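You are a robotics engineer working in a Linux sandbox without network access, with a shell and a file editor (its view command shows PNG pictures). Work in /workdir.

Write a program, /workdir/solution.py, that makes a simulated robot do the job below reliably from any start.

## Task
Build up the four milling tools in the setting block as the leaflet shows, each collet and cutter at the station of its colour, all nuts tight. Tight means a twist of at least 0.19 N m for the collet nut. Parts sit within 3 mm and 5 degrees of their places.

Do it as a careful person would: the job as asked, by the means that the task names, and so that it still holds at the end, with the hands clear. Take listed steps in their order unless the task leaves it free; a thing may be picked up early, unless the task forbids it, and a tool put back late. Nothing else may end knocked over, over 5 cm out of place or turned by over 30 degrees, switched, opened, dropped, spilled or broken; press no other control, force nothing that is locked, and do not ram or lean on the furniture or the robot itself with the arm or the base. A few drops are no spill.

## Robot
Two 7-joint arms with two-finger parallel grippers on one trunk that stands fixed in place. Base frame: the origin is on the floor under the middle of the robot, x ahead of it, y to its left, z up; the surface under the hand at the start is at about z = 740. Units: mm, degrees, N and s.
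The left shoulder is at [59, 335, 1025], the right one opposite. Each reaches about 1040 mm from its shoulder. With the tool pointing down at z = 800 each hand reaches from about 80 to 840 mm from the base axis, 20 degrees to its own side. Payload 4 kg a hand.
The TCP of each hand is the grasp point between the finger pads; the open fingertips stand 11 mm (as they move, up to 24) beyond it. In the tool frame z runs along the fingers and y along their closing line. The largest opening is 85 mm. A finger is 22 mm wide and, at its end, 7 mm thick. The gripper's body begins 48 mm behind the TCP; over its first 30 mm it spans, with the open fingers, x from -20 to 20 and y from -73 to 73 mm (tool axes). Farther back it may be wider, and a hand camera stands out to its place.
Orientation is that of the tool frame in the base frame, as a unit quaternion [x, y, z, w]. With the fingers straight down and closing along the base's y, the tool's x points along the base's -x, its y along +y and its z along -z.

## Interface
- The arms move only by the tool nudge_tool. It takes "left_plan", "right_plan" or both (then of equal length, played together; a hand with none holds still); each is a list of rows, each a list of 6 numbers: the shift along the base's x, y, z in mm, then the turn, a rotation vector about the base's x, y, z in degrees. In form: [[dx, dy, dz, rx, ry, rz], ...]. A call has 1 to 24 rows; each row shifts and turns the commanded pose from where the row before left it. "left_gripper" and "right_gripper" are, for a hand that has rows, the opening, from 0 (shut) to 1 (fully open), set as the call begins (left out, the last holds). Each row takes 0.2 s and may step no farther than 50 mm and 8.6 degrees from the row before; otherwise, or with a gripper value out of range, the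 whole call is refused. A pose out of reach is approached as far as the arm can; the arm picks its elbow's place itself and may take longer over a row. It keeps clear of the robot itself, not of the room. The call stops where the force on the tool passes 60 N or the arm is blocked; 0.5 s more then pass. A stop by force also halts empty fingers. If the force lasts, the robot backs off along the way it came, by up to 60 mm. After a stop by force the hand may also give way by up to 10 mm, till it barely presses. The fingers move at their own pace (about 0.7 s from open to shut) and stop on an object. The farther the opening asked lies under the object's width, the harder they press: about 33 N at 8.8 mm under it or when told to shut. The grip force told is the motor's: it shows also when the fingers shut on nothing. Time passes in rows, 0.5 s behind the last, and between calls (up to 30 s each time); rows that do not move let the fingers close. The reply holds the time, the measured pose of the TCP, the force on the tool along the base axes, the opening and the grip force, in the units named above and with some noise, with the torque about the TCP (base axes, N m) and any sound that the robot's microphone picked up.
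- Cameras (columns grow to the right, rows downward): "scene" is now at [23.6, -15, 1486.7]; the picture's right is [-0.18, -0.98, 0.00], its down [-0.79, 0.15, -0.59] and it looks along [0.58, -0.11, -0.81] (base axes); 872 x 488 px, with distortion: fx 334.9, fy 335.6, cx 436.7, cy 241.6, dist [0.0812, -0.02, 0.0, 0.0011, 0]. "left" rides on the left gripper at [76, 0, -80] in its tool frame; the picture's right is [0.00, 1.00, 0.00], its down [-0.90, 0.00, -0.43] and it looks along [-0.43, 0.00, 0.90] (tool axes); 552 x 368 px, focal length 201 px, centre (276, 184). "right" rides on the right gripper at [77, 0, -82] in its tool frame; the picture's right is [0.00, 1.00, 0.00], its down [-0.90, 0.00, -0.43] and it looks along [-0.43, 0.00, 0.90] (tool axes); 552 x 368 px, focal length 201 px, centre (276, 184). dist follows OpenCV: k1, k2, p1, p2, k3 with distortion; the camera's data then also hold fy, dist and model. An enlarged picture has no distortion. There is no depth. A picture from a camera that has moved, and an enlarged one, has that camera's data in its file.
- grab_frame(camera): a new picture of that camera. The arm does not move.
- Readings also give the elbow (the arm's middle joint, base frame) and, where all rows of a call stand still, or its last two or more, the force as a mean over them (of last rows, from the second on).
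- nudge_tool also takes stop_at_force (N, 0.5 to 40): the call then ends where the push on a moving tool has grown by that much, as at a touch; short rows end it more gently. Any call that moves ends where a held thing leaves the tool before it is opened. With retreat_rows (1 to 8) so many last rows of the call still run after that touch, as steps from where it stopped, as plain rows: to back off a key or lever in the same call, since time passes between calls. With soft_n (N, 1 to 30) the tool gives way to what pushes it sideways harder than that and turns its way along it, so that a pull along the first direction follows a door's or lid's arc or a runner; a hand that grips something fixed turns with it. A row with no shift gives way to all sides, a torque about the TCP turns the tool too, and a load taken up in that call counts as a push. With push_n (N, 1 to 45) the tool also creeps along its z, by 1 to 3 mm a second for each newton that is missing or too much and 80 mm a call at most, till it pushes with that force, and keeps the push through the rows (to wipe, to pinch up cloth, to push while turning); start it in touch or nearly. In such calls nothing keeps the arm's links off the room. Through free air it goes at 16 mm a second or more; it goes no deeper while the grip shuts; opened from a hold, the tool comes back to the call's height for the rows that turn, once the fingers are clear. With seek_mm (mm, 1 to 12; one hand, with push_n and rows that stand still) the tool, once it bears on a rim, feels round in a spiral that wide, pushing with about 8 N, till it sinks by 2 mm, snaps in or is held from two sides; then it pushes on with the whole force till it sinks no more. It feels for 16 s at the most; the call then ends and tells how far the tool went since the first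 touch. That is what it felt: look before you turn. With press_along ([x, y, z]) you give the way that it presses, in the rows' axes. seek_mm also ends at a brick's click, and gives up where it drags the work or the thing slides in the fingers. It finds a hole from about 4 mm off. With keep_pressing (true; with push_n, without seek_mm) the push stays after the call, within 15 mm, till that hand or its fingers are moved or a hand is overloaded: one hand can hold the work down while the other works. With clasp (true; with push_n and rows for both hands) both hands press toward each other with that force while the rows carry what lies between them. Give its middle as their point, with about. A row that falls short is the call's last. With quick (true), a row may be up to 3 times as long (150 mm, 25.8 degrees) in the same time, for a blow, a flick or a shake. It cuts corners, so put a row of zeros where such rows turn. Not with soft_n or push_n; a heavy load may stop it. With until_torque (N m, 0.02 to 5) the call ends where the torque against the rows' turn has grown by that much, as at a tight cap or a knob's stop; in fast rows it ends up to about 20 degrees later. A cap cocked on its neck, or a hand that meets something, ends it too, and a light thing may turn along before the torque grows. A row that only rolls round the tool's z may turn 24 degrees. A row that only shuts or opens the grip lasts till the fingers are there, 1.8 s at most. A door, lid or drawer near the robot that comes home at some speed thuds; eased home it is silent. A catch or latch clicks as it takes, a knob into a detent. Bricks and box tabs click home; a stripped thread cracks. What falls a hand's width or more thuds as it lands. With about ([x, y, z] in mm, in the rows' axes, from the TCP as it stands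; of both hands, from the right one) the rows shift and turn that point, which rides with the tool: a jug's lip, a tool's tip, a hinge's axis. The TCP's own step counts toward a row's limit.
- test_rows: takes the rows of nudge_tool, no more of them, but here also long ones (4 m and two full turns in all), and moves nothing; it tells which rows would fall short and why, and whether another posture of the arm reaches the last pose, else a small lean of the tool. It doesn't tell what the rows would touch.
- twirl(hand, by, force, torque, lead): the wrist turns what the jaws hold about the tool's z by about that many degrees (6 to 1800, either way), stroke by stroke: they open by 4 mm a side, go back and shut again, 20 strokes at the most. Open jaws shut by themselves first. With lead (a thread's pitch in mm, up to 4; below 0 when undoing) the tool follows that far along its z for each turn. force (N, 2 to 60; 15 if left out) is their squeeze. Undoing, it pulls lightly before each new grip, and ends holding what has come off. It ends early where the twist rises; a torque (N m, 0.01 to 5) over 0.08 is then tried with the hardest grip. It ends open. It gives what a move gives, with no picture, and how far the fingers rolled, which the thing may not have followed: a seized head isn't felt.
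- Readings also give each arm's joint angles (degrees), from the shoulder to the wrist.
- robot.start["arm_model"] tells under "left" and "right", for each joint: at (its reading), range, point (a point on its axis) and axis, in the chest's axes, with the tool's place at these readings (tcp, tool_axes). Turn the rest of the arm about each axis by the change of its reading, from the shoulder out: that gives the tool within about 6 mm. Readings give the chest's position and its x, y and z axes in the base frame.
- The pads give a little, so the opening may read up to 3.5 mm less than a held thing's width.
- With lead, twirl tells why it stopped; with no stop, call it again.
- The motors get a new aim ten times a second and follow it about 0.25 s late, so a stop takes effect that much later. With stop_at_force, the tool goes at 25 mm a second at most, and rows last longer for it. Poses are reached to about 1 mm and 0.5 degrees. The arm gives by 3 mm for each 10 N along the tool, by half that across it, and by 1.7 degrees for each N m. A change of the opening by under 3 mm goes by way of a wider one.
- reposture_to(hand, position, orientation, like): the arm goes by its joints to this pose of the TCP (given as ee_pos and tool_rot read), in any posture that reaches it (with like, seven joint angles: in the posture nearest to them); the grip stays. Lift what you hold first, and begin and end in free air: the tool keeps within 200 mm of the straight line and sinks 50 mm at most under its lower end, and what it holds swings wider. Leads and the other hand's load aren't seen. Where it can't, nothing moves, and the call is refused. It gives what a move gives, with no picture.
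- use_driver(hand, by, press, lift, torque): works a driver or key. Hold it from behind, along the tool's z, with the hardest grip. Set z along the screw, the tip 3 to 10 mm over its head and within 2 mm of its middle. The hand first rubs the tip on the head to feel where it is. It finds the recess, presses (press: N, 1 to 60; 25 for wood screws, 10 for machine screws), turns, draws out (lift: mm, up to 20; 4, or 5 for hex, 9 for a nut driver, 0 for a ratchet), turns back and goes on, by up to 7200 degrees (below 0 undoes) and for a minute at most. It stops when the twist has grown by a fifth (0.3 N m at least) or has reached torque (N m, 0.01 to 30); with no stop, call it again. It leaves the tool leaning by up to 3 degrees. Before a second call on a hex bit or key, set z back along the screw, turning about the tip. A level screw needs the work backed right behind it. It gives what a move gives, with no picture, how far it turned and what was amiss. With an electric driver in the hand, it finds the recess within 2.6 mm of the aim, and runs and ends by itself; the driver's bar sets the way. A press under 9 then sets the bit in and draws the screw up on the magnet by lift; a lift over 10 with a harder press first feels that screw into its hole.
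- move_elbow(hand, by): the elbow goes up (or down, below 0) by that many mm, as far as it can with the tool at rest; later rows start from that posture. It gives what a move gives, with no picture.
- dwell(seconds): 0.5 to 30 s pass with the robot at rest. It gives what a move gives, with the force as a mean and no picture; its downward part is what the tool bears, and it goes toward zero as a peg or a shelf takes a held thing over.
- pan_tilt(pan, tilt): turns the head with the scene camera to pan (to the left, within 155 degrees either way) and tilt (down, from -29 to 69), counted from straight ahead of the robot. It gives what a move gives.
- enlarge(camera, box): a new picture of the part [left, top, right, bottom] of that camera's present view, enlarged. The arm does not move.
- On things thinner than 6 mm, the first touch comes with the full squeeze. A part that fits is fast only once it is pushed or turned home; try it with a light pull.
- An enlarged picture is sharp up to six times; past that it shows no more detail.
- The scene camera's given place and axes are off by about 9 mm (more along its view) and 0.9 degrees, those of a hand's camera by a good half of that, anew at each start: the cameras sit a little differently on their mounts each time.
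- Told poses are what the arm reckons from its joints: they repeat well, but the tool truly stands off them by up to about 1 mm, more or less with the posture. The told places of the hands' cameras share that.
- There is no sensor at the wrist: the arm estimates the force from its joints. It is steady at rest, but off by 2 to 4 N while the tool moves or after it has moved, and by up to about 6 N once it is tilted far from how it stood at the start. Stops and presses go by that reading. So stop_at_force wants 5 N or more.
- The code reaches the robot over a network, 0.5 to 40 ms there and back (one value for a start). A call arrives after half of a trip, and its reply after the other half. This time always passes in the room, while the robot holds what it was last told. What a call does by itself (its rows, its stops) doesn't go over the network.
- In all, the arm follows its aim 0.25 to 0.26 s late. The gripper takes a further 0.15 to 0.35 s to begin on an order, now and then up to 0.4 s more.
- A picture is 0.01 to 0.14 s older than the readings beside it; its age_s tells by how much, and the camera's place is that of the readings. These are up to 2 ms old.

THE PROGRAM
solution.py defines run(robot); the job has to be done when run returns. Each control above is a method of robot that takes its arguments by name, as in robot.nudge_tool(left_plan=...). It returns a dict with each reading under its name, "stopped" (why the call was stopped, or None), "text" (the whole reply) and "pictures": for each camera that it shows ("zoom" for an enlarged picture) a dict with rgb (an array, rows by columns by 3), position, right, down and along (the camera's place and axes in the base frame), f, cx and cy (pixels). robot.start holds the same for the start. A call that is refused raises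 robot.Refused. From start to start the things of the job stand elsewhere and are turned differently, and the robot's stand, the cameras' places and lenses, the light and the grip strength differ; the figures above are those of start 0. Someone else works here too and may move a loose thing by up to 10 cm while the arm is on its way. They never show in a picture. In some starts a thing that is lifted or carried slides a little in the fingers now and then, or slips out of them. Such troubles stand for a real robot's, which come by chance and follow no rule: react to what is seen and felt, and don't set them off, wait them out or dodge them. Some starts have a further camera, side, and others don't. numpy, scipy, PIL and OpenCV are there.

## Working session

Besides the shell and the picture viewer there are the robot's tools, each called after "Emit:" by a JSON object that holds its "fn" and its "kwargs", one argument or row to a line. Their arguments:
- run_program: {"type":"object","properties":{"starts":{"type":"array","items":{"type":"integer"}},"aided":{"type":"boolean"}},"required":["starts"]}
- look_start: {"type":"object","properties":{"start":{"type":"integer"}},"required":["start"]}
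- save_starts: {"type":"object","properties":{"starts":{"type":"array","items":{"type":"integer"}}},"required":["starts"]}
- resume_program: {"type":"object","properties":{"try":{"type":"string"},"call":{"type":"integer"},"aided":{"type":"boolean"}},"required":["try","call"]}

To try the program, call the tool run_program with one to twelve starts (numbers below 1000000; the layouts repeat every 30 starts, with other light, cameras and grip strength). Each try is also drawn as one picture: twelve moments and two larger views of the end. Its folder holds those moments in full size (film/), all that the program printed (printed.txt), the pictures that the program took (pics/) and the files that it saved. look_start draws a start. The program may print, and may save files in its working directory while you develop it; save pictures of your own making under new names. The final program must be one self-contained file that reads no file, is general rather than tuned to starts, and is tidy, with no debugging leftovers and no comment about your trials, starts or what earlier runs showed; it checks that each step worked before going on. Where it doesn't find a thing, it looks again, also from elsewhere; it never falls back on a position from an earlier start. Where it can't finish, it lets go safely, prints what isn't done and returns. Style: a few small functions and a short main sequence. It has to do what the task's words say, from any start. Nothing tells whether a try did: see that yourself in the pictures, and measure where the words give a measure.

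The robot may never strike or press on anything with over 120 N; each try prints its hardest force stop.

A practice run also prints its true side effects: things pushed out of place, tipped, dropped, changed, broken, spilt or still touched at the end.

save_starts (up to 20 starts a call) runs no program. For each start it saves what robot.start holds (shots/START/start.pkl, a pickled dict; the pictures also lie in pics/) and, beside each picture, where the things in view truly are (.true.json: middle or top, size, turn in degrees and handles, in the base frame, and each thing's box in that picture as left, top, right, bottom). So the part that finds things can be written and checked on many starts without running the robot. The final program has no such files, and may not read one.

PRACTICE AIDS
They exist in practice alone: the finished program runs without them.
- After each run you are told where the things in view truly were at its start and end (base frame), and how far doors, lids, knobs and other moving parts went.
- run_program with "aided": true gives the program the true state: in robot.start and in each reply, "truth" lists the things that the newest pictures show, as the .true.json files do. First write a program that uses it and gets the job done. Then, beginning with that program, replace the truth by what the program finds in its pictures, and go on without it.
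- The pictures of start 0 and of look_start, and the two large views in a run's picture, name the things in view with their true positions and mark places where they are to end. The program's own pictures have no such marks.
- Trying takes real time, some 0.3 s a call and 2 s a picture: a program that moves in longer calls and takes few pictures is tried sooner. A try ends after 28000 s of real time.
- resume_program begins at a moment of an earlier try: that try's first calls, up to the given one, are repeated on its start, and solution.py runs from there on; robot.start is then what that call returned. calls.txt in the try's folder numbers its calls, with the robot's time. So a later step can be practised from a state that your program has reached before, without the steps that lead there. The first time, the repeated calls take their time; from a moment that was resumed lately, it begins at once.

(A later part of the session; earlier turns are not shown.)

```bash
cd /workdir && cat p3_arm.py
```

```text
# ---------------------------------------------------------------- the arms
# A pose is [x, y, z, yaw, tilt, bank]. The fingers point down, swung by tilt toward the heading yaw, which is
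# also the camera's side. Their closing line is level, unless bank rolls the hand about that heading.

STILL = [[0.0] * 6]
THREAD, TIGHT = 1.5, 0.35       # the nuts' pitch, and the twist (N m) that they are given
SLIDE = 22.0                    # room for a part that slides down in the fingers
HOME_JOINTS = [-20, 25, 0, 90, 0, 55, 20]


def tool_axes(yaw, tilt, bank=0):
    angles = np.stack(np.broadcast_arrays(yaw, bank, np.negative(tilt)), -1)
    return Rotation.from_euler("ZXY", angles, degrees=True).as_matrix() * [1, -1, -1]


def raised(poses, by):
    """Moved up by so much; where the hand banks, up as the hand sees it."""
    down = tool_axes(poses[..., 3], 0, poses[..., 5])[..., 2]
    return poses - by * np.concatenate([down, 0 * down], -1)


def viewpoint(x, y, yaw, tilt):
    return np.array([x, y, min(1000, 1020 - 1.3 * tilt), yaw, tilt, 0])


def lean(axis, yaw):
    """The tilt at which a hand with this yaw would point straight down the axis."""
    yaw = np.radians(yaw)
    return np.degrees(np.arctan2(-axis[0] * np.cos(yaw) - axis[1] * np.sin(yaw), axis[2]))


class Arm:
    def __init__(self, robot, name):
        self.robot, self.name, self.side = robot, name, 1 if name == "left" else -1
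        self.shoulder = np.array([59.0, 335 * self.side, 1025])
        self.home = viewpoint(450, 600 * self.side, 0, 15)
        self.reading = robot.start
        self.lag = np.zeros(3)  # how far the hand has fallen short of its commanded place
        self.mount, self.bench_colour = np.zeros(6), np.ones(3)
        self.load = None        # the part in the fingers, in the tool frame
        self.first_load = self.load_looks = None        # how that part sat, and how it looked, when it was gripped
        self.lens = View(robot.start["pictures"][name], self.mount, self.bench_colour)
        self.lens.eye, self.lens.axes = (self.lens.eye - self.place) @ self.axes, self.axes.T @ self.lens.axes

    def read(self, what):
        return np.array(self.reading[f"{self.name}_{what}"], float)

    @property
    def place(self):
        return self.read("ee_pos")

    @property
    def axes(self):
        return Rotation.from_quat(self.read("tool_rot")).as_matrix()

    @property
    def width(self):
        return float(self.read("grip_width"))

    @property
    def pose(self):
        yaw, bank, tilt = Rotation.from_matrix(self.axes * [1, -1, -1]).as_euler("ZXY", degrees=True) * [1, 1, -1]
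        roughly = heading(self.place - self.shoulder) - self.side * (self.read("joint angles")[6] + 20) * (tilt < 60)
        return np.r_[self.place, roughly + wrap(yaw - roughly), tilt, round(bank, -1)]

    @property
    def wound_up(self):
        """Whether the arm has drifted into a posture that leaves its joints little room."""
        joints = self.read("joint angles")
        return joints[1] < 0 or abs(joints[[0, 2, 4]]).max() > 90

    def strain(self, poses):
        """How awkward these poses are for the arm; about 10 at its limits."""
        way = tool_axes(*poses[:, 3:].T)[:, :, 2]
        wrist = poses[:, :3] - 310 * way - self.shoulder
        reach = np.linalg.norm(wrist, axis=1)
        inward = -(way * wrist)[:, :2].sum(1) / np.hypot(*wrist[:, :2].T)
        roll = poses[:, 3] - heading(wrist) + 20 * self.side
        return ((np.maximum(reach - 660, 0) / 30) ** 3 + (np.maximum(330 - reach, 0) / 30) ** 3
                + (np.maximum(200 - wrist[:, 0], 0) / 60) ** 2 + (np.maximum(inward, 0) / 0.2) ** 3
                + (roll / 200) ** 2 + (roll / 125) ** 8)

    # -- moving

    def nudge(self, rows, opening=None, **options):
        if opening is not None:
            options[self.name + "_gripper"] = float(np.clip(opening / 85, 0, 1))
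        aim = self.place + self.lag + np.sum(rows, 0)[:3]
        for first in range(0, len(rows), 24):
            options[self.name + "_plan"] = np.array(rows[first:first + 24], float).tolist()
            self.reading = self.robot.nudge_tool(**options)
            if self.reading["stopped"]:
                break
        short = np.linalg.norm(aim - self.place) > 8 and not self.reading["stopped"] and "push_n" not in options
        self.lag = (aim - self.place) * short
        if self.load and self.width < self.load.width / 2:
            lost, self.load = self.load, None
            raise Trouble(f"the {lost.kind} slipped out of the fingers")
        return self.reading["stopped"]

    def rows_to(self, poses, step=42.0, swing=7.0):
        rows, place, axes = [], self.place + self.lag, self.axes
        start = np.r_[place, self.pose[3:]]
        for end in poses:
            count = int(max(np.linalg.norm((end - start)[:3]) / step, np.linalg.norm((end - start)[3:]) / swing)) + 1
            for pose in np.linspace(start, end, count + 1)[1:]:
                rows.append(np.r_[pose[:3] - place, rotvec(tool_axes(*pose[3:]) @ axes.T)])
                place, axes = pose[:3], tool_axes(*pose[3:])
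            rows, start = rows + STILL, end
        return rows

    def reaches(self, poses):
        rows = np.array(self.rows_to(poses, 400, 60))
        verdict = self.robot.test_rows(**{self.name + "_plan": rows[rows.any(1)].tolist()})
        return f"{self.name} hand would fall short" not in verdict

    def move(self, *poses, opening=None):
        stopped = self.nudge(self.rows_to(poses), opening)
        if self.lag.any():
            stopped = self.nudge(STILL * 8)
        if stopped or np.linalg.norm(self.place - poses[-1][:3]) > 12:
            raise Trouble(f"the {self.name} arm did not get to its place ({stopped})")

    def settle(self, target, within, point=np.zeros(3)):
        """Corrects the small misses of the arm, until this point of the tool frame is over the target."""
        for _ in range(4):
            miss = target - self.place - self.axes @ point
            if np.hypot(*miss[:2]) < within and abs(miss[2]) < 1.5:
                break
            self.nudge([np.r_[0.7 * miss, 0, 0, 0]])

    def lower(self, by, step=4.0, force=9):
        """Goes down gently; tells whether something was touched on the way."""
        count = int(max(by, 0) / step) + 1
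        return bool(self.nudge([raised(self.pose, -by / count) - self.pose] * count, stop_at_force=force))

    def grip(self, opening):
        self.nudge(STILL, opening)

    def let_go(self):
        self.load = None
        self.grip(self.width + 12)

    def give_up_load(self):
        """Lowers whatever the hand still holds until it rests on something, and lets go."""
        if self.load:
            drop, self.load = self.held.hull[:, 2].min() - BENCH + SLIDE, None
            self.lower(drop)
            self.let_go()
            self.nudge([[0, 0, 30, 0, 0, 0]] * 2)

    def screw(self):
        """Turns what is between the fingers clockwise. Tells how many turns it made, and whether it became tight."""
        turns = 0
        for _ in range(5):
            self.reading = self.robot.twirl(hand=self.name, by=1800, lead=THREAD, torque=TIGHT)
            turns += float(self.reading["fingers rolled"]) / 360
            if self.reading["stopped"]:
                break
        return turns, "torque" in (self.reading["stopped"] or "")

    def unwind(self, pose):
        """Goes to the pose by the joints, in the arm's usual posture."""
        orientation = Rotation.from_matrix(tool_axes(*pose[3:])).as_quat().tolist()
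        try:
            self.reading = self.robot.reposture_to(hand=self.name, position=pose[:3].tolist(), orientation=orientation,
                                                   like=HOME_JOINTS)
            self.lag = np.zeros(3)
        except self.robot.Refused:
            self.nudge(self.rows_to([pose]))

    # -- the part in the fingers

    def take_on(self, part):
        self.load = replace(part, place=(part.place - self.place) @ self.axes, axes=self.axes.T @ part.axes, sunk=-np.inf)

    def note_grip(self, part):
        """Notes how the part sits, and how it looks, now that the fingers have centred and squared it."""
        self.take_on(part)
        axis, spot = self.load.axes[:, 2], self.load.held_spot
        square = turn(np.degrees(np.cross(axis, axis * [1, 0, 1])))
        self.first_load = self.load = self.load.carried(spot * [0, -1, 0], square, spot)
        self.load_looks = looks(replace(self.held, sunk=part.sunk), self.look_at([self.held], 22))

    def in_base(self, load):
        return replace(load, place=self.place + self.axes @ load.place, axes=self.axes @ load.axes)

    @property
    def held(self):
        return self.in_base(self.load)

    def check_load(self):
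        """Measures how the part sits in the fingers. It may have slid down; if that does not explain the view, swung."""
        first = self.in_base(self.first_load)
        view, frame = self.look_at([first], 22), turn_z(self.pose[3])

        def best(swings, play):
            shifts = grid(span(play, 0.75), span(0.5, 0.5), span(1, 1)) @ frame.T
            guesses = [first.carried(-slide * UP, turn(swing * self.axes[:, 1]), first.held_spot)
                       for swing in swings for slide in range(0, 27, 3)]
            return max((recognise(guess, self.load_looks, view, shifts) for guess in guesses), key=lambda scored: scored[0])

        score, guess = best([0], 0.75)
        if score < 0.8:
            swung_score, swung = best(span(45, 3), 10)
            guess = swung if swung_score > score + 0.3 else guess
        [seen], quality = measure([guess], [view], (1.5, 0, 1.5), [1, 0.3, 1, 0.3, 1, 4], (), 8 * (first.kind == "holder"), frame)
        self.take_on(seen if quality > 0.25 else guess)

    def pose_for(self, goal, yaw):
        """The pose, near this yaw, that brings the held part to the goal."""
        axis = self.load.axes[:, 2]
        tilt = wrap(np.degrees(np.arctan2(axis[0], -axis[2])) + lean(goal.axes[:, 2], yaw))
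        if goal.keyed:
            yaw += wrap(heading(goal.axes[:, 0]) - heading(tool_axes(yaw, tilt) @ self.load.axes[:, 0]), 180)
        return np.r_[goal.place - tool_axes(yaw, tilt) @ self.load.place, yaw, tilt, 0]

    # -- looking

    def picture(self, box, masked=True):
        picture = self.robot.enlarge(camera=self.name, box=[int(side) for side in box])["pictures"]["zoom"]
        fingers = [corners @ self.axes.T + self.place for corners in finger_boxes(self.width)]
        return View(picture, self.mount, self.bench_colour, fingers if masked else ())

    def close_up(self, points, margin, masked=True):
        """An enlarged view of these points and so many mm around them."""
        local = (points - self.place) @ self.axes
        at, size = self.lens.pixel(local), np.array(self.lens.rgb.shape[1::-1])
        zoom = ((np.ptp(at, axis=0) + 2 * margin * self.lens.scale(local)) / size).max()
        half = size * np.clip(zoom, 1 / 6, 1) / 2
        middle = np.clip((at.min(0) + at.max(0)) / 2, half, size - half)
        return self.picture([*(middle - half), *(middle + half)], masked)

    def look_at(self, things, margin=10):
        return self.close_up(np.vstack([thing.hull for thing in things]), margin)

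    def viewpoints(self, place):
        """Two poses from which the camera sees the bench around this place: from above, and at a slant."""
        distance, way = apart(place, self.shoulder), heading(place - self.shoulder)
        outs = np.clip(distance - np.array([80, 220]), [400, 490], 660)
        return [viewpoint(*(self.shoulder + turn_z(way + aside) @ [out, 0, 0])[:2], way, np.clip((distance - out - 15) / 4.3, 0, 48))
                for aside, out in zip((-7, 7), outs)]

    def scan(self):
        """A wide view, and enlarged views of its part that the fingers leave free."""
        size = np.tile(self.lens.rgb.shape[1::-1], 2)
        wide = self.picture(size * [0, 0, 1, 1])
        spots = grid(span(220, 8) + 540, span(500, 8) - 130, [BENCH])
        wide.bench_colour = self.bench_colour = np.float32(np.median(wide.sample(wide.rgb, spots[wide.shows(spots)]), axis=0))
        return wide, [self.picture(size * [u, v, u + 0.42, v + 0.42]) for u in (0.12, 0.46) for v in (0.02, 0.24)]

    def calibrate(self):
        """Finds how the camera sits on its mount, from the pads of the open fingers."""
        for x in (550, 620, 480):
            self.move(np.array([x, 300 * self.side, 1000, 0, 25, 0]), opening=85)
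            pads = moved(pad_edges(), self.place, self.axes)[:, :3]
            views = [self.close_up(pad, 9, masked=False) for pad in np.split(pads, 2)]
            mount, quality = mount_error(views, self.place, self.axes)
            if quality > 0.15:
                self.mount = mount
                self.lens.eye, self.lens.axes = self.lens.eye + self.lens.axes @ mount[:3], self.lens.axes @ turn(mount[3:])
                return
        raise Trouble(f"the {self.name} camera does not show its fingers")
```

```bash
cd /workdir && cat p4_job.py
```

```text
# ---------------------------------------------------------------- keeping clear of things

def hand_points(width):
    """Points on the outside of the hand, its wrist and its camera, in the tool frame."""
    body = [grid((-20, 20), span(73, 24), [-48]), grid((-42, 0, 42), span(60, 30), (-82, -150)),
            grid((-55, 55), span(50, 50), (-200, -260, -320)), grid((55, 78, 100), span(22, 22), (-68, -115))]
    return np.vstack(finger_boxes(width) + body + [grid([0], (-width / 2 - 7, width / 2 + 7), [fingertip(width)])])


class Relief:
    """How high things stand on the bench."""

    def __init__(self, clutter, block, parts):
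        spots = bench_spots(CELL, 0)
        heights, local = clutter.ravel().copy(), abs(block.local(spots))
        heights[(local[:, 0] < 64) & (local[:, 1] < 174)] = BENCH + 9
        heights[(local[:, 0] < 36) & (local[:, 1] < 154)] = block.place[2] + 10
        for part in parts:
            for z in np.linspace(0, part.shape.height, 7):
                radius, point = part.shape.radius(z), part.point(z)
                near = apart(spots, point) < radius + 1
                heights[near] = np.maximum(heights[near], point[2] + (radius if part.lies else 0))
        self.near, self.wide = (ndimage.maximum_filter(as_map(heights), size) for size in (3, 9))

    @staticmethod
    def at(heights, points):
        cells = np.clip(np.rint((points[..., :2] - AREA[:, 0]) / CELL), 0, np.subtract(heights.shape, 1))
        return heights[tuple(np.moveaxis(cells.astype(int), -1, 0))]

    def overlaps(self, poses, points):
        """How deep these tool points reach into things at each pose: as they are, and with room to spare."""
        points = poses[:, None, :3] + points @ tool_axes(*poses[:, 3:].T).transpose(0, 2, 1)
        return [(self.at(heights, points) - points[..., 2]).max(1) for heights in (self.near, self.wide)]

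    def crowding(self, poses, points):
        """A cost for coming near things; a forbidding one if more than the fingertips would come near the bench."""
        near, wide = self.overlaps(poses, points)
        lowest = poses[:, 2] + (tool_axes(*poses[:, 3:].T)[:, 2] @ points[points[:, 2] < -40].T).min(1)
        return np.clip(near, 0, 60) / 2 + np.clip(wide, 0, 30) / 15 + 100 * (lowest < BENCH + 8)

    @property
    def room(self):
        """For each cell, how far it is from the nearest thing."""
        return CELL * ndimage.distance_transform_edt(self.near < BENCH + 1)

    def free_spots(self):
        """Places with room all round to set a part down, within easy reach."""
        spots, room = bench_spots(CELL, BENCH), np.minimum(self.room.ravel(), 65)
        return [spots[(room - apart(spots, wanted) / 6).argmax()] for wanted in grid([520], (150, -100, -350))]


def grip_yaws(thing):
    return wrap(heading(thing.axes[:, 2]), 180) + span(180, 180) if thing.lies else span(200, 10)


def grip_poses(thing, depth, *angles):
    yaw, tilt, bank, depth = np.broadcast_arrays(*angles, depth)
    way = tool_axes(yaw, tilt, bank)[:, :, 2]
    return np.c_[thing.held_spot + (depth - fingertip(thing.width))[:, None] * way, yaw, tilt, bank]


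def grip_depth(part, tilt, bank):
    """How far the fingertips may go past the held spot."""
    tilt, bank = np.radians(abs(tilt)), np.radians(abs(bank))
    room = part.shape.holds[0] - part.shape.floor
    if part.fallen:
        room = part.held_spot[2] - max(part.hull[:, 2].min(), BENCH) - (1 if part.kind == "cutter" else 2.5)
    room = (room - (part.opening / 2 + 7) * np.sin(bank)) / np.cos(bank)
    return np.minimum((room - 11 * np.sin(tilt)) / np.cos(tilt), 14)


def clearance(part, tilt):
    """How far over its grip pose the hand is clear of the part."""
    return part.hull[:, 2].max() - part.held_spot[2] + 28 + abs(tilt) / 8


def ways(arm, part, goal, relief, failed):
    """The cheapest ways for this arm to bring the part to the goal: cost, pick pose and put pose."""
    banks = span(20 * (part.lies and part.kind == "holder"), 10)
    yaw, tilt, bank, put_yaw = grid(grip_yaws(part), span(56, 8), banks, grip_yaws(goal)).T
    slant = wrap(tilt - lean(part.axes[:, 2], yaw))
    put_tilt = wrap(slant + lean(goal.axes[:, 2], put_yaw))
    flats = tool_axes(put_yaw, put_tilt) @ tool_axes(yaw, tilt).transpose(0, 2, 1) @ part.axes[:, 0]
    miss = wrap(heading(goal.axes[:, 0]) - heading(flats), 180) * goal.keyed
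    depth = grip_depth(part, tilt, bank)
    picks, puts = grip_poses(part, depth, yaw, tilt, bank), grip_poses(goal, depth, put_yaw + miss, put_tilt, 0)
    cost = (tilt / 40) ** 2 + (put_tilt / (25 + 45 * part.fallen)) ** 2 + abs(bank) / 10 + abs(put_yaw - yaw) / 400
    cost += np.maximum(4 + 6 * part.fallen - depth, 0) / 2 + arm.strain(raised(picks, 70)) + arm.strain(raised(puts, 70))
    cost += sum(2.0 * (abs(picks - pick) < [20, 20, 20, 35, 12, 15]).all(1) for pick in failed)
    end_on = (part.kind == "cutter") & (abs(slant - 44) < 18)       # the camera would look along it
    usable = np.flatnonzero((abs(miss) <= 5) & (-58 < put_tilt) & (put_tilt < 93) & ~end_on & (cost < 40))
    if not len(usable):
        return []
    hand = hand_points(part.opening)
    cost = cost[usable] + relief.crowding(picks[usable], hand) + relief.crowding(puts[usable], hand)
    return [(cost[i], picks[usable[i]], puts[usable[i]]) for i in np.argsort(cost)[:60:4] if cost[i] < 100]


def stopovers(part, spot):
    """Ways to set the part down at this spot for a better grip, each after its cost."""
    if part.kind != "cutter":
        yield 6, replace(part, place=spot, axes=np.eye(3), hold=int(part.fallen))
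    if part.fallen and not (part.lies and apart(part.middle, spot) < 30):
        for laid in lying(part)[:13:12]:
            place = laid.place + (spot - laid.middle) * [1, 1, 0]
            yield from ((12, replace(laid, place=place, hold=hold)) for hold in range(1, len(part.shape.holds)))


# ---------------------------------------------------------------- the job

SEAT = {"holder": -26.0, "collet": 31.0, "cutter": 23.0, "nut": 51.0}     # a seated part's foot, over the block's top
MOUTH = {"holder": 0.0, "collet": 55.0, "cutter": 68.0, "nut": 86.0}      # where its foot is when it begins to enter
SURE = {"holder": 0.5, "collet": 0.5, "cutter": 0.45, "nut": 0.68}       # the score from which a find counts
TRAVEL = 5.0                                                          # a nut goes down this far on its thread
VIEWPOINTS = {"left": [(450, 230, 0), (545, 270, 48), (550, 230, 15), (700, 200, 15)],      # x, y and tilt
              "right": [(450, -150, 0), (530, -150, 15), (680, -170, 15), (545, -340, 48), (700, -500, 15),
                        (550, -520, 15), (535, -570, 48), (450, -520, 0)]}


def scans(visits):
    """The wide views, and the enlarged ones, that the arms take on these visits."""
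    wides, tiles = zip(*(arm.scan() for arm in visits))
    return wides, sum(tiles, [])


class Job:
    def __init__(self, robot):
        self.robot = robot
        self.arms = [Arm(robot, name) for name in ("left", "right")]
        self.block = self.clutter = None
        self.loose = ([Thing("holder", "steel", HOLDER) for _ in SIZES] + [Thing("nut", "black", NUT) for _ in SIZES]
                      + [Thing("collet", colour, collet(size)) for colour, size in SIZES.items()]
                      + [Thing("cutter", colour, cutter(size)) for colour, size in SIZES.items()])
        self.stacks = {colour: [] for colour in SIZES}
        self.refuted = []       # parts as they were thought to be where a close look did not show them
        self.failed = []        # pick poses that did not get their part

    def known(self, but=None):
        parts = self.loose + sum(self.stacks.values(), [])
        return [part for part in parts if part.place is not None and part is not but]

    def around(self, part):
        return [self.block] + [other for other in self.known(part) if apart(other.middle, part.middle) < 100]

    def relief(self, but=None):
        return Relief(self.clutter, self.block, self.known(but))

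    # -- getting about

    def route(self, arm, start, end, part=None):
        """Poses from start to end: up, across on the robot's side of the far things, and down."""
        if self.clutter is None:
            return [end]
        corners = np.array([start, start, end, end])
        if apart(start, end) > 120:
            corners[1:3, 0] = np.minimum(corners[1:3, 0], self.block.place[0] + 30)
        points = hand_points(arm.width)
        if arm.load:
            points = np.vstack([points, arm.load.hull[::4]])
        path = np.vstack([np.linspace(a, b, 40) for a, b in zip(corners, corners[1:])]) * [1, 1, 0, 1, 1, 1]
        height = self.relief(part).overlaps(path, points)[1].max() + (8 + SLIDE if arm.load else 15)
        corners[:, 2] = max(height, min(start[2], end[2]))
        corners[:2, 2], corners[2:, 2] = max(corners[0, 2], start[2]), max(corners[0, 2], end[2])
        poses = [start]
        for pose in (*corners, end):
            if np.abs(pose - poses[-1]).max() > 1:
                poses.append(pose)
        return poses[1:] or [end]

    def make_room(self, arm):
        """Parks every arm but this one; and this one too, if its joints have to be unwound."""
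        for other in self.arms:
            if not other.load and (other.wound_up or other is not arm and apart(other.pose, other.home) > 20):
                other.nudge(other.rows_to(self.route(other, other.pose, other.home)))
                if other.wound_up or apart(other.pose, other.home) > 20:
                    other.unwind(other.home)

    def go(self, arm, pose, opening=None, part=None):
        arm.move(*self.route(arm, arm.pose, pose, part), opening=opening)

    # -- finding

    def visit(self, arm, poses):
        """Yields the arm at each of these poses, or as near to it as it gets."""
        self.make_room(arm)
        for pose in poses:
            arm.nudge(arm.rows_to(self.route(arm, arm.pose, pose)), 85)
            yield arm

    def visit_near(self, place):
        arm = min(self.arms, key=lambda arm: apart(arm.shoulder, place) + 60 * arm.side)
        return self.visit(arm, arm.viewpoints(place))

    def visit_all(self, shift):
        for arm in self.arms:
            yield from self.visit(arm, [viewpoint(x, y + shift, 0, tilt) for x, y, tilt in VIEWPOINTS[arm.name]])

    def inspect(self, find):
        """The find as measured in close-ups from two sides; None if they do not bear it out."""
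        views = [arm.look_at([find], 25) for arm in self.visit_near(find.middle)]
        others = self.around(find)
        errors = [3, 3, 2, 3, 3, 3] if find.lies else [3, 3, 1, 0, 0, 5]
        [seen], quality = max((measure([guess], views, (9, 9, 15 * find.lies), errors, others, 90 * (find.kind == "holder"))
                               for guess in variants(find)), key=lambda result: result[1])
        return seen if quality > 0.27 and max(seen.painted(view, others) for view in views) > 0.4 else None

    def identify_missing(self, views, fallen=True):
        """Gives the parts without a place the best finds that no other part has. Doubtful finds are inspected first."""
        missing = {(part.kind, part.colour): part for part in self.loose if part.place is None}
        wanted = [[standing(part)] + (lying(part) if fallen else []) for part in missing.values()]
        for score, find in search(views, wanted, self.block):
            score -= 0.25 * sum(other.like(find) and other.rests_like(find) for other in self.refuted)
            part = next((part for part in self.loose if part.like(find) and part.place is None), None)
            sure = score > SURE[find.kind] and not find.fallen
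            if part and (sure or fallen and score > 0.25) and not any(find.clashes(other) for other in self.known()):
                find = find if sure else self.inspect(find)
                if find:
                    part.place, part.axes, part.sunk = find.place, find.axes, find.sunk

    def prepare(self):
        for arm in self.arms:
            arm.unwind(np.array([530, 330 * arm.side, 1030, 0, 15, 0]))
            arm.calibrate()
        for shift in (0, 70, -70):
            wides, tiles = scans(self.visit_all(shift))
            self.block = find_block(tiles)
            if self.block:
                break
        else:
            raise Trouble("the setting block was not found")
        self.identify_missing(tiles, fallen=False)
        self.identify_missing(tiles)
        self.clutter = clutter_map(wides)
        for part in self.known():
            away = as_map(apart(bench_spots(CELL, 0), part.middle))
            if part.kind != "cutter":
                self.clutter[away < part.shape.width / 2 + 7] = BENCH
            if part.colour in SIZES:
                self.clutter[away < 45] = np.minimum(self.clutter[away < 45], BENCH + 25)

    def find_again(self, part, near):
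        """Looks for a lost part: around where it was, then over the whole bench."""
        part.place = None
        rounds = [self.visit_all(70), self.visit_all(-70)]
        for visits in rounds if near is None else [self.visit_near(near), *rounds]:
            self.identify_missing(scans(visits)[1])
            if part.place is not None:
                return
        raise Trouble(f"the {part.kind} was not found")

    # -- taking and putting

    def seat(self, part, colour):
        stack = self.stacks[colour]
        place = stack[0].place if stack else self.block.place + self.block.axes @ BLOCK.stations[colour]
        place = np.r_[place[:2], self.block.place[2] + SEAT[part.kind]]
        return replace(part, place=place, axes=self.block.axes @ turn_z(90), sunk=-np.inf,
                       keyed=part.kind == "holder", hold=int(part.fallen))

    def plan(self, part, seat):
        """An arm, its pick and put poses, and the goal: the seat, or a place on the way to it."""
        relief = self.relief(part)
        goals = [] if part.fallen and part.kind == "holder" else [(0, seat)]
        goals += [stop for spot in relief.free_spots() for stop in stopovers(part, spot)]
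        options = [(extra + cost, arm, pick, put, goal) for extra, goal in goals for arm in self.arms
                   for cost, pick, put in ways(arm, replace(part, hold=goal.hold), goal, relief, self.failed)]
        for _, arm, pick, put, goal in sorted(options, key=lambda option: option[0])[:80]:
            self.make_room(arm)
            if arm.reaches([raised(pick, 60), pick, raised(pick, 60), raised(put, 60), put]):
                return arm, pick, put, goal
        raise Trouble(f"the {part.kind} is out of reach")

    def sight(self, arm, part):
        """Measures the part from over it. Tells how far its held spot and its heading were off, or None."""
        view, frame = arm.look_at([part], 14), turn_z(arm.pose[3])
        errors = [3, 3, 0.3 + 2 * part.lies, 0, 5 * part.lies, 5]
        others = self.around(part)
        [seen], quality = measure([part], [view], (9, 9, 1.5 * (part.kind == "collet")), errors, others,
                                  (24 + 66 * part.lies) * (part.kind == "holder"), frame)
        if quality < 0.25 or seen.painted(view, others) < 0.3:
            return None
        turned = wrap(heading(seen.axes[:, 2]) - heading(part.axes[:, 2])) * part.lies
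        off = np.r_[seen.held_spot - part.held_spot, turned, 0, 0]
        part.place, part.axes = seen.place, seen.axes
        return off

    def back_off(self, arm, part):
        """Notes what the finger on the more crowded side has met, and rolls a lying part away from it."""
        middle, room = arm.place + fingertip(arm.width) * arm.axes[:, 2], self.relief(part).room
        away = max((arm.axes[:, 1], -arm.axes[:, 1]), key=lambda way: Relief.at(room, middle + 35 * way)) * [1, 1, 0]
        met = as_map(apart(bench_spots(CELL, 0), middle - (arm.width / 2 + 4) * away) < 5)
        self.clutter[met] = np.maximum(self.clutter[met], middle[2])
        if part.lies and middle[2] < part.held_spot[2] + part.width / 3:
            arm.nudge([[0, 0, 2.5, 0, 0, 0]] + [np.r_[3 * away, 0, 0, 0]] * 6, stop_at_force=9)
            part.place = part.place + (arm.place - middle) @ away * away

    def approach(self, arm, part, pick):
        """Brings the open fingers down around the part."""
        above = clearance(part, pick[4])
        self.go(arm, raised(pick, above), part.opening)
        for _ in range(3):
            off = self.sight(arm, part)
            if off is None:
                self.refuted.append(replace(part))
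                raise Lost(f"the {part.kind} is not where it was")
            pick = pick + off
            self.go(arm, raised(pick, above))
            if np.abs(off).max() < 5:
                break
        thin = part.lies and part.kind == "cutter"      # the fingertips feel for what it lies on
        if arm.lower(np.linalg.norm(arm.place - pick[:3]) + 4 * thin, step=4 - 2 * thin) and arm.place[2] > pick[2] + 3:
            self.back_off(arm, part)
            arm.move(raised(arm.pose, above))
            raise Trouble(f"the fingers met something beside the {part.kind}")
        if not thin:
            arm.settle(pick[:3], 0.9)
        return pick

    def take(self, arm, part, pick):
        pick = self.approach(arm, part, pick)
        arm.grip(0)
        if not min(part.width, 2 * part.shape.flat) - 3.8 < arm.width < part.width + 1.5 + part.fallen:
            arm.grip(part.opening)
            arm.move(raised(pick, clearance(part, pick[4])))
            raise Lost(f"the fingers missed the {part.kind}")
        arm.note_grip(part)

    def set_down(self, arm, part, goal, yaw):
        self.go(arm, raised(arm.pose_for(goal, yaw), 8 + SLIDE + 25 * (goal.sunk > 0)), part=part)
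        arm.check_load()
        pose = arm.pose_for(goal, yaw)
        arm.move(raised(pose, arm.held.place[2] - goal.place[2]))
        arm.lower(arm.place[2] - pose[2] + 10, step=3)
        part.place = arm.held.place * [1, 1, 0] + goal.place * UP
        part.axes = arm.held.axes if goal.lies else upright(arm.held.axes)
        self.release(arm, part)

    def release(self, arm, part):
        arm.let_go()
        arm.move(raised(arm.pose, clearance(part, arm.pose[4])))

    def check_station(self, arm, part, colour):
        """Measures the station past the held part: the block, or what stands in it."""
        stack = self.stacks[colour]
        view = arm.look_at(stack[-2:], 8) if stack else arm.look_at([self.seat(part, colour)], 45)
        others = [arm.held] + [other for beside in self.stacks.values() if beside is not stack for other in beside]
        seen, quality = measure(stack or [self.block], [view], (4.5, 4.5, 0), [2, 2, 0.3, 0, 0, 0.5 * (not stack)], others)
        if quality < 0.2:
            raise Trouble(f"the {colour} station does not look as it should")
        for thing, fitted in zip(stack or [self.block], seen):
            thing.place, thing.axes = np.r_[fitted.place[:2], thing.place[2]], fitted.axes

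    def insert(self, arm, part, colour, yaw):
        """Brings the held part over the station, measures both, and lowers it into its seat."""
        seat = self.seat(part, colour)
        mouth = MOUTH[part.kind] - SEAT[part.kind]
        over = mouth + 10 + SLIDE
        self.go(arm, raised(arm.pose_for(seat, yaw), over), part=part)
        for attempt in range(3):
            arm.check_load()
            self.check_station(arm, part, colour)
            aim = self.seat(part, colour)
            pose = arm.pose_for(aim, yaw)
            height = max(arm.held.place[2] - aim.place[2] - 4, mouth + 3)
            arm.move(raised(pose, height))
            if not arm.lower(height - mouth - 3):
                arm.settle(aim.place + (mouth + 3) * UP, 0.5, arm.load.place)
            gap = self.sink(arm, aim, mouth)
            if gap < min(mouth - 10, 12):
                part.place, part.axes, part.sunk = aim.place, aim.axes, -np.inf
                self.release(arm, part)
                return gap
            arm.move(raised(arm.pose, over - (arm.held.place - aim.place)[2]))
        raise Trouble(f"the {part.kind} does not go into the {colour} station")

    def sink(self, arm, seat, mouth):
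        """Lowers the held part, feeling for the way in where it catches. Tells how far over its seat it ends."""
        def gap():
            return (arm.held.place - seat.place)[2]

        arm.lower(gap() + 1, step=3)
        if gap() > mouth - 6 and seat.kind != "nut":
            arm.nudge(STILL * 2, push_n=10, seek_mm=4, press_along=[0, 0, -1])
            arm.lower(gap() + 1, step=3)
        start = gap()
        for swing in [4, -4, -4, 4, 4, 4, 4, -4, -4, -4, -4, -4, -4] if seat.keyed and 3 < start < 14 else ():
            arm.nudge([[0, 0, 0, 0, 0, swing / 5]] * 5, push_n=8, press_along=[0, 0, -1],
                      about=(arm.held.place - arm.place).tolist())
            if gap() < start - 4:
                break
        return gap()

    def seated(self, arm, part, colour, gap):
        """Looks whether the released part sits in its seat. A cutter's height is felt better than it is seen."""
        view, others = arm.look_at([part], 14), [self.block, *self.stacks[colour]]
        [seen], quality = measure([part], [view], (0.5, 0.5, 12), [0.4, 0.4, 4, 0.5, 0.5, 2], others, 20 * (part.kind == "holder"))
        if quality < 0.25 or seen.painted(view, others) < 0.2:
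            raise Lost(f"the {part.kind} is not in its station")
        gap = min(seen.place[2] - part.place[2], gap if part.kind == "cutter" else np.inf)
        part.place, part.axes = seen.place, upright(seen.axes)
        return gap < 2.5

    def transfer(self, part, colour):
        """One move of the part toward its seat. Tells whether it is seated now."""
        seat = self.seat(part, colour)
        arm, pick, put, goal = self.plan(part, seat)
        part.hold = goal.hold
        self.failed.append(pick)
        self.take(arm, part, pick)
        self.failed.pop()
        try:
            if goal is not seat:
                return self.set_down(arm, part, goal, put[3])
            gap = self.insert(arm, part, colour, put[3])
        except Trouble as trouble:
            if arm.load:
                self.set_down(arm, part, replace(part), pick[3])
                raise
            if goal is not seat or apart(arm.place, put) > 20:
                part.place = (part.middle + arm.place) / 2
                raise Lost(str(trouble))
            part.place, part.axes, part.sunk, gap = seat.place, seat.axes, -np.inf, np.inf
            arm.move(raised(arm.pose, 10), opening=part.opening)
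        return self.seated(arm, part, colour, gap)

    def fit_part(self, kind, colour):
        """Gets a part of this kind into the station."""
        parts = [part for part in self.loose if part.kind == kind and part.colour in (colour, "steel", "black")]
        part = max(parts, key=lambda part: -np.inf if part.place is None else part.place[1])
        lost = part.place is None
        for _ in range(12):
            if lost:
                self.find_again(part, part.place)
            try:
                lost = False
                if self.transfer(part, colour):
                    self.loose.remove(part)
                    part.place = self.seat(part, colour).place
                    return self.stacks[colour].append(part)
            except Trouble as trouble:
                print(f"{colour} station: {trouble}; trying again")
                lost = isinstance(trouble, Lost)
                for arm in self.arms:
                    arm.give_up_load()
        raise Trouble(f"the {kind} could not be fitted")

    def screw_down(self, nut, colour, attempt):
        """Screws the nut down. Tells whether its twist rose at the thread's end: as far as it turned, or as it looks."""
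        poses = grip_poses(nut, NUT.holds[0] - NUT.floor, span(90, 30), 0, 0)
        arm, pose = sorted(((arm, pose) for arm in self.arms for pose in poses),
                           key=lambda way: way[0].strain(raised(way[1], 50)[None])[0] + bool(apart(way[0].place, nut.place) > 80))[attempt]
        self.make_room(arm)
        self.approach(arm, nut, pose)
        turns, tight = arm.screw()
        arm.move(raised(arm.pose, clearance(nut, 0) + 25))
        [seen], quality = measure([nut], [arm.look_at([nut], 14)], (1.5, 1.5, 7.5), [1, 1, 4, 0, 0, 0], self.stacks[colour][:-1])
        nut.place = seen.place
        travel = max(turns * THREAD, self.seat(nut, colour).place[2] - seen.place[2])
        return tight and quality > 0.25 and travel > TRAVEL - 1.5

    def tighten(self, colour):
        for attempt in range(4):
            try:
                if self.screw_down(self.stacks[colour][-1], colour, attempt):
                    return
            except Trouble as trouble:
                print(f"{colour} station: {trouble}; trying again")
        raise Trouble("the nut did not screw down")


def run(robot):
    job, undone = Job(robot), {}
    try:
        job.prepare()
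    except Trouble as trouble:
        return print(f"Nothing is built: {trouble}.")
    for kind in ("holder", "collet", "cutter", "nut"):
        for colour in SIZES:
            try:
                if colour not in undone:
                    job.fit_part(kind, colour)
                    if kind == "nut":
                        job.tighten(colour)
            except Trouble as trouble:
                undone[colour] = trouble
    job.make_room(None)
    for colour, trouble in undone.items():
        print(f"The {colour} tool is not finished: {trouble}.")
```

```bash
cd /workdir && cat ev2.sh ev.sh lg.sh raw.sh build.sh; cat dbg.py; cat hooks.py 2>/dev/null; cat ly.py t15.py t19.py t21.py rv2.py
```

```text
# ev2.sh START from to [w] -> log lines without raw calls; inspections reduced to their best
bash lg.sh $1 300 | awk -v a=$2 -v b=$3 '{n=substr($1,2)+0} n>=a&&n<=b' | sed 's/  */ /g' | awk '/<genexpr>/{ if($1!=k){ if(k) print best; k=$1; q=-9 } if($8>q){q=$8;best=$0}; next } { if(k) print best; k=""; print } END{if(k) print best}' | grep -v 'check_station.*q 0\.[3-9]\|seated.*q 0\.[4-9]' | cut -c1-${4:-160}
# ev.sh START [width] -> only the unusual lines of the newest log
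bash lg.sh $1 ${2:-170} | awk '/BLOCK/{on=1} on' | grep -v ' M .*q 0\.[4-9].*moved \[ *-\?[0-2]\.[0-9]* *-\?[0-2]\.[0-9]* *-\?[0-2]\.[0-9]* *\]\|PLAN.*seat\|DONE\| gap -\?[0-4]\.\|TIGHT\|BLOCK' | sed 's/  */ /g'
# lg.sh start [pattern]  -> newest log of that start without the raw calls
D=$(ls -d runs/*_start$1 | tail -1); grep -v '\]   \. ' $D/log.txt | cut -c1-${2:-200}
# raw.sh START from to -> raw calls
D=$(ls -d runs/*_start$1 | tail -1); awk -v a=$2 -v b=$3 '{n=substr($1,2)+0} n>=a&&n<=b' $D/log.txt | sed "s/  */ /g; s/the commanded pose is now the measured one//; s/_gripper//; s/stop_at_force/sf/" | cut -c1-${4:-190}
cat p1_vision.py p2_find.py p3_arm.py p4_job.py > solution.py
for x in "$@"; do cat $x.py >> solution.py; done
python3 -c "import ast,sys; ast.parse(open('solution.py').read())" && wc -l solution.py


# ======== DEV ONLY
import pickle as _pk, time as _tm, sys as _sys, traceback as _tb
np.set_printoptions(precision=1, suppress=True, linewidth=200)
_L = open('log.txt', 'w'); _REC = []; _TRUTH = {}; _ALL = {}; _NOW = [0]; _N = [0]; _T0 = _tm.time()
def _log(*a): print(f'[{_N[0]} {_NOW[0]:.0f}]', *a, file=_L, flush=True)
_NAMES = {'twist drill':('cutter','red'),'end mill':('cutter','blue'),'ball mill':('cutter','green'),'reamer':('cutter','yellow'),'tool holder':('holder','steel'),'collet nut':('nut','black'),**{c+' collet':('collet',c) for c in SIZES}}
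class _Proxy:
    def __init__(s, r): s._r = r; s.start = r.start; s.Refused = r.Refused
    def __getattr__(s, name):
        f = getattr(s._r, name)
        def call(**kw):
            _N[0] += 1
            try: o = f(**kw)
            except Exception as e: _log('  !!', name, repr(e)[:300]); raise
            _NOW[0] = o.get('t', _NOW[0])
            if o.get('truth'): _TRUTH['t'] = o['truth']; _ALL.update({(t['name'], tuple(t['centre'])): t for t in o['truth']})
            h = kw.get('hand') or ('left' if 'left_plan' in kw else 'right')
            if name in ('nudge_tool', 'twirl', 'reposture_to'):
                rows = np.array(kw.get(h+'_plan', [[0]*6]))
                ex = {k: (np.round(v, 2).tolist()) for k, v in kw.items() if k not in (h+'_plan', 'hand', 'like', 'orientation')}
                txt = [l[:160] for l in o['text'].split('\n') if l and not l.startswith(('left_', 'right_', 't:', 'chest', 'head')) and 'joints allow' not in l and 'force on the tool changed' not in l]
                _log('  .', name[:5], h[0], len(rows), rows.sum(0)[:3], ex or '', '->', np.array(o[h+'_ee_pos']), 'F', np.array(o[h+'_ft_force']), 'w', o[h+'_grip_width'], 'J', np.int32(o[h+'_joint angles']), 'STOP' if o['stopped'] else '', txt or '')
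            if name == 'test_rows' and any('fall short' in k for k in o): _log('  . test', h[0], o['text'][22:120].replace('\n', ' '))
            return o
        return call
_vi = View.__init__
def _vinit(s, picture, mount, bench_colour, fingers=()):
    _vi(s, picture, mount, bench_colour, fingers); s.args = (dict(picture), np.array(mount), np.array(bench_colour), fingers)
View.__init__ = _vinit
def _cmp(th):
    T = [t for t in _TRUTH.get('t', []) if _NAMES.get(t['name']) == (th.kind, th.colour)]
    if not T: return ''
    t = min(T, key=lambda t: np.linalg.norm(np.array(t['centre']) - th.middle))
    return f"err {th.middle - t['centre']} tilt {np.degrees(np.arccos(np.clip(th.axes[2,2],-1,1))):.1f}/{t.get('tilt')}" + (f" yaw {wrap(heading(th.axes[:,0]) - t['yaw'], 180):.1f}" if th.kind == 'holder' else '')
def _plain(t): return dict(kind=t.kind, colour=t.colour, place=t.place, axes=t.axes, sunk=t.sunk)
_measure = measure
def measure(things, views, reach, errors, others=(), twist=0, frame=np.eye(3)):
    out, q = _measure(things, views, reach, errors, others, twist, frame)
    who = _sys._getframe(1).f_code.co_name
    if who not in ('sightings', 'find_block'):
        _log(' M', len(_REC), who, things[-1].kind, f'q {q:.2f} p {out[-1].painted(views[0], others) if things[0].kind != "block" else 0:.2f} moved', out[0].place - things[0].place, 'at', out[-1].place, _cmp(out[-1]))
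        _REC.append(0); _dump(f'm{len(_REC)-1}', dict(who=who, things=[_plain(t) for t in things], out=[_plain(t) for t in out], q=q, views=[v.args for v in views], reach=reach, errors=errors, others=[_plain(t) for t in others], twist=twist, frame=frame, truth=_TRUTH.get('t')))
    return out, q
_search = search
def search(views, wanted, block):
    o = _search(views, wanted, block)
    for rests in wanted:
        n = 4 if rests[0].kind in ('holder', 'nut') else 1
        _log(' S', rests[0].kind, rests[0].colour, len(rests), ' '.join([f'{s:.2f}@{p.middle[0]:.0f},{p.middle[1]:.0f}' + (f'L{heading(p.axes[:,2]):.0f}' if p.lies else 'U' * int(p.axes[2,2] < 0)) for s, p in o if p.like(rests[0])][:n+2]))
    return o
def _wrap(cls, name, show):
    f = getattr(cls, name)
    def g(s, *a, **k):
        try: o = f(s, *a, **k)
        except Trouble as e: _log('X', name, e); raise
        show(s, a, o); return o
    setattr(cls, name, g)
def _dump(n, x): _pk.dump(x, open(n + '.pkl', 'wb'))
_wrap(Job, 'identify_missing', lambda s, a, o: (_dump(f's{_N[0]}', [v.args for v in a[0]]), _dump(f't{_N[0]}', list(_TRUTH.get('t', [])))))
_wrap(Job, 'prepare', lambda s, a, o: _log('BLOCK', s.block.place, heading(s.block.axes[:, 0])))
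_wrap(Job, 'plan', lambda s, a, o: _log('PLAN', a[0].kind, a[0].colour, o[0].name, o[1], o[2], 'seat' if o[3] is a[1] else f'STAGE hold {o[3].hold} lies {o[3].lies}'))
_wrap(Job, 'sink', lambda s, a, o: _log(' gap', round(o, 1)))
_wrap(Job, 'transfer', lambda s, a, o: _log('DONE' if o else 'notyet', a[0].kind, a[1]))
_wrap(Job, 'tighten', lambda s, a, o: _log('TIGHT', a[0]))
_cl = Arm.check_load; _LK = {}; _SC = []; _lo = looks; _re = recognise
def looks(part, view): _LK['x'] = part, view; return _lo(part, view)
def recognise(*a): o = _re(*a); _SC.append(o[0]); return o
_pr = print
def print(*a, **k):
    if 'file' in k: return _pr(*a, **k)
    if 'trying again' not in str(a[0]): _pr(str(a[0])[:90])
def _check(s):
    _SC.clear(); _cl(s); part, before = _LK['x']; base = s.in_base(s.first_load)
    _dump(f'g{len(_REC)-1}', dict(part=_plain(part), before=before.args, base=_plain(base), place=s.place, axes=s.axes, yaw=s.pose[3]))
    _log(f' LOAD {max(_SC[:9]):.2f} {max(_SC):.2f} slid', (s.held.held_spot - base.held_spot) @ turn_z(s.pose[3]), 'swung', round(rotvec(s.held.axes @ base.axes.T) @ s.axes[:, 1]))
Arm.check_load = _check
_me = mount_error
def mount_error(*a):
    o = _me(*a); _log('MOUNT', np.round(o[0], 2).tolist(), round(o[1], 2)); return o
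_run = run
def run(robot):
    try: _run(_Proxy(robot))
    except BaseException: _log(_tb.format_exc()); print('CRASH')
    _log('END real', round(_tm.time() - _T0), 'cpu', round(_tm.process_time()), 'MB', __import__('resource').getrusage(0).ru_maxrss // 1024)


# ======== DEV ONLY: made-up drops
_H = {}
_ji = Job.__init__
def _jinit(s, robot):
    _ji(s, robot); r = _H['rng'] = np.random.default_rng(int(abs(sum(robot.start['left_ee_pos']) * 10)))
    _H['a'], _H['b'], _H['c'] = r.permutation(list(SIZES))[:3]; _H['done'] = set(); _log('HOOK', _H['a'], _H['b'])
Job.__init__ = _jinit
_fp = Job.fit_part
def _fit(s, kind, colour):
    _H['now'] = kind, colour
    if colour in (_H['a'], _H['b']) or kind == 'holder' and colour == _H['c']: _fp(s, kind, colour)
Job.fit_part = _fit
Job.tighten = lambda s, c: None
_go = Job.go
def _hgo(s, arm, pose, opening=None, part=None):
    now, r = _H.get('now'), _H['rng']
    if arm.load and now not in _H['done']:
        _H['done'].add(now); load, arm.load = arm.load, None; w = arm.width
        t = arm.pose[4]; h = r.uniform(50, 110); _log('HOOK drop', round(h))
        arm.nudge(arm.rows_to([raised(arm.pose, h)]))
        if now[1] == _H['a'] or now[0] == 'holder':
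            by = r.uniform(12, 25) * (1 + (now[0] == 'nut'))
            arm.nudge(arm.rows_to([arm.pose + [0, 0, 0, r.uniform(-30, 30), by if t < 12 else -by, 0]])); arm.grip(w + 20)
        else: arm.nudge([[0, 0, 0, 0, 0, 0]] + [np.r_[r.uniform(-15, 15, 2), 0, 0, 0, 0]] * 4, w + 20)
        arm.load = load; arm.grip(0)
    _go(s, arm, pose, opening, part)
Job.go = _hgo
exec(open('rv.py').read().split("if __name__")[0])
import re
def run_dir(run): return 'runs/'+run.replace('_','_start')+'/'
def block_of(run):
    bl=[l for l in open(run_dir(run)+'log.txt') if 'BLOCK' in l][0]; n=[float(x) for x in re.findall(r'-?\d+\.?\d*(?:e-?\d+)?',bl.split('BLOCK')[1])]
    return Thing('block','steel',BLOCK,np.array(n[:3]),turn_z(n[3]))
def calls(run): return sorted(int(f.split('/s')[-1][:-4]) for f in glob.glob(run_dir(run)+'s[0-9]*.pkl'))
def views_of(run,c): return [View(*x) for x in pickle.load(open(run_dir(run)+f's{c}.pkl','rb'))]
def fallen(run,c,name=None):
    T=pickle.load(open(run_dir(run)+f't{c}.pkl','rb')); return [t for t in T if t['name'] in NAMES and t.get('tilt',0)>20 and (name is None or NAMES[t['name']][0]==name)]
def crop(v,p,half=75,size=360):
    u=v.pixel(np.array(p,float)); k=size/2/(half*v.scale(np.array(p,float)))
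    M=np.array([[k,0,size/2-k*u[0]],[0,k,size/2-k*u[1]]]); img=np.clip(255*(v.rgb/255.)**0.7,0,255).astype(np.uint8)
    return cv2.warpAffine(img,M,(size,size),flags=cv2.INTER_CUBIC),M
if __name__=='__main__':
    for s in (32,33,35,36,39,40,42,43):
        run=f'015_{s}'; seen=set()
        for c in calls(run):
            for t in fallen(run,c):
                k=(t['name'],tuple(t['centre']))
                if k not in seen: seen.add(k); print(run,c,{a:b for a,b in t.items() if a not in ('box','handles')})
# lying search on recorded views: true score / error, best false
exec(open('ly.py').read().split("if __name__=='__main__':\n    for s")[0])
def shape_for(kind,colour): return th(dict(kind=kind,colour=colour,place=np.zeros(3),axes=np.eye(3),sunk=-np.inf))
for a in sys.argv[1:]:
    run,c,kind=a.split(':'); c=int(c); V=views_of(run,c); b=block_of(run); t0=time.time()
    F=fallen(run,c,kind) if not kind.count('-') else []
    kc=NAMES[F[0]['name']] if F else tuple(kind.split('-')) if '-' in kind else (kind,'steel' if kind=='holder' else 'black')
    p=shape_for(*kc); o=search(V,[[standing(p)]+lying(p)],b); out=[]
    for sc,q in [x for x in o if x[1].lies][:4]:
        e=q.middle-F[0]['centre'] if F else np.full(3,99)
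        out.append(f'{sc:.2f}'+(f' TRUE{np.int32(np.rint(e))} tilt{np.degrees(np.arccos(q.axes[2,2])):.0f} h{heading(q.axes[:,2]):.0f}' if np.hypot(*e[:2])<25 else f'@{q.middle[0]:.0f},{q.middle[1]:.0f}'))
    print(a,len(V),' | '.join(out),f'{time.time()-t0:.0f}s',flush=True)
# replay of Job.inspect on recorded close-ups
exec(open('rv2.py').read().split("if __name__=='__main__':\n    imgs")[0])
import re
def cases(runs):
    for f in sorted(sum([glob.glob(f'runs/{r}/log.txt') for r in runs],[])):
        seen=set()
        for l in open(f):
            m=re.match(r'\[(\d+) \d+\]\s+M (\d+) <genexpr> (\w+)',l)
            if m and m[1] not in seen: seen.add(m[1]); yield f.split('/')[1].replace('_start','_'),int(m[2])
_m=measure; Q=[]
def measure(*a,**k): o=_m(*a,**k); Q.append(o); return o
class Fake:
    def __init__(s,r): s.r=r; s.V=[View(*v) for v in r['views']]
    def visit_near(s,p):
        for v in s.V: s.v=v; yield s
    def look_at(s,*a): return s.v
    def around(s,f): return [th(d) for d in s.r['others']]
if __name__=='__main__':
    imgs=[]; nf=0
    for run,i in cases(sys.argv[1:]):
        r=rec(run,i); f=th(r['things'][0]); T=truth_of(r,f); true=T and np.linalg.norm(f.middle-T['centre'])<20
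        if not true:
            nf+=1
            if nf%3: continue
        Q.clear(); t0=time.time(); F=Fake(r); o=Job.inspect(F,f); [g],q=max(Q,key=lambda x:x[1]); g=o or g
        print(run,i,f.kind,'TRUE ' if true else 'false',f'q {q:.2f} (was {r["q"]:.2f}) p {max(g.painted(v,F.around(f)) for v in F.V):.2f}','ok' if o else '--',
              (f"err {g.middle-T['centre']} tilt {np.degrees(np.arccos(g.axes[2,2])):.0f}/{T['tilt']} yaw {wrap(heading(g.axes[:,0])-T['yaw'],180):.0f}" if true else ''),f'{time.time()-t0:.0f}s',flush=True)
        if true: im=show(r,[g]); cv2.putText(im,f'{run}:{i}',(5,25),0,0.8,(255,255,0),2); imgs.append(im)
    sheet(imgs,'v/rv.png',cols=5,w=320)
src=open('mock.py').read(); import sys; sys.argv=['x','2']; exec(src[:src.index('_p=Job.plan')])
m=Mock(); job=Job(m); job.block=find_block(0); job.clutter=clutter_map(0); job.loose=[]; job.make_room=lambda a:0
Arm.reaches=lambda *a:True
for kind,pos,hs in (('holder',(820,145),(0,60,75,105,180,255)),('holder',(800,-100),(30,90,110,270)),('holder',(400,0),(0,90,180)),('collet',(420,-500),(0,90,180,None)),('cutter',(780,-500),(0,90,180)),('nut',(450,250),(0,180,None))):
    for h in hs:
        p=Thing(kind,'red',{'holder':HOLDER,'nut':NUT,'collet':collet(8),'cutter':cutter(8)}[kind]); p=lying(p)[-1 if h is None else h//15]; p.place[:2]+=pos-p.middle[:2]
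        seat=job.seat(p,'green'); t0=time.time()
        try: a,pick,put,g=job.plan(p,seat); print(kind,pos,h,a.name,np.int32(pick.round()),np.int32(put.round()),'seat' if g is seat else 'lay' if g.lies else 'stand',g.hold,'strain',a.strain(raised(np.array([pick,put]),70)).round(1),f'd {grip_depth(replace(p,hold=g.hold),pick[4],pick[5]):.0f} {time.time()-t0:.1f}s')
        except Trouble as e: print(kind,pos,h,e)
# rv2.py RUN_START:i[r] ...   (several runs on one sheet)
exec(open('rv.py').read().split("if __name__")[0])
def rec(run,i): return pickle.load(open('runs/'+run.replace('_','_start')+f'/m{i}.pkl','rb'))
if __name__=='__main__':
    imgs=[]
    for a in sys.argv[1:]:
        run,i=a.split(':'); im=show(rec(run,int(i.rstrip('r'))),raw=i.endswith('r')); cv2.putText(im,a,(5,25),0,0.8,(255,255,0),2); imgs.append(im)
    sheet(imgs,'v/rv.png')
```

```bash
cd /workdir && ls runs | tail -20; ls runs/017_start65 | head -30; grep -n "HOOK\|DONE\|^.\{0,12\} X" runs/017_start65/log.txt | cut -c1-170 | tail -40
```

```text
015_start35
015_start36
015_start39
015_start40
015_start42
015_start43
016_start33
016_start35
016_start36
016_start39
016_start42
016_start44
016_start46
017_start62
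017_start63
017_start65
017_start67
017_start70
017_start72
017_start76
calls.txt
film
film.png
g105.pkl
g110.pkl
g17.pkl
g170.pkl
g19.pkl
g21.pkl
g41.pkl
g60.pkl
g62.pkl
g83.pkl
g85.pkl
g95.pkl
log.txt
m0.pkl
m1.pkl
m10.pkl
m100.pkl
m101.pkl
m102.pkl
m103.pkl
m104.pkl
m105.pkl
m106.pkl
m107.pkl
m108.pkl
m109.pkl
m11.pkl
1:[0 0] HOOK yellow blue
41:[91 96] HOOK drop 79
46:[95 101] X transfer the holder slipped out of the fingers
122:[163 256] DONE holder red
129:[170 268] HOOK drop 60
134:[174 274] X transfer the holder slipped out of the fingers
174:[208 371] X transfer the holder is not where it was
187:[230 427] X transfer the holder slipped out of the fingers
242:[278 526] DONE holder blue
249:[285 539] HOOK drop 69
254:[289 544] X transfer the holder slipped out of the fingers
281:[311 610] X transfer the fingers met something beside the holder
324:[351 682] DONE holder yellow
331:[358 692] HOOK drop 79
335:[361 697] X transfer the collet slipped out of the fingers
364:[394 735] DONE collet blue
373:[403 761] HOOK drop 99
378:[407 766] X transfer the collet slipped out of the fingers
408:[441 801] DONE collet yellow
415:[448 813] HOOK drop 64
419:[451 817] X transfer the cutter slipped out of the fingers
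445:[484 866] DONE cutter blue
452:[491 877] HOOK drop 69
457:[495 882] X transfer the cutter slipped out of the fingers
562:[679 1049] HOOK drop 83
566:[682 1054] X transfer the nut slipped out of the fingers
591:[713 1105] DONE nut blue
```

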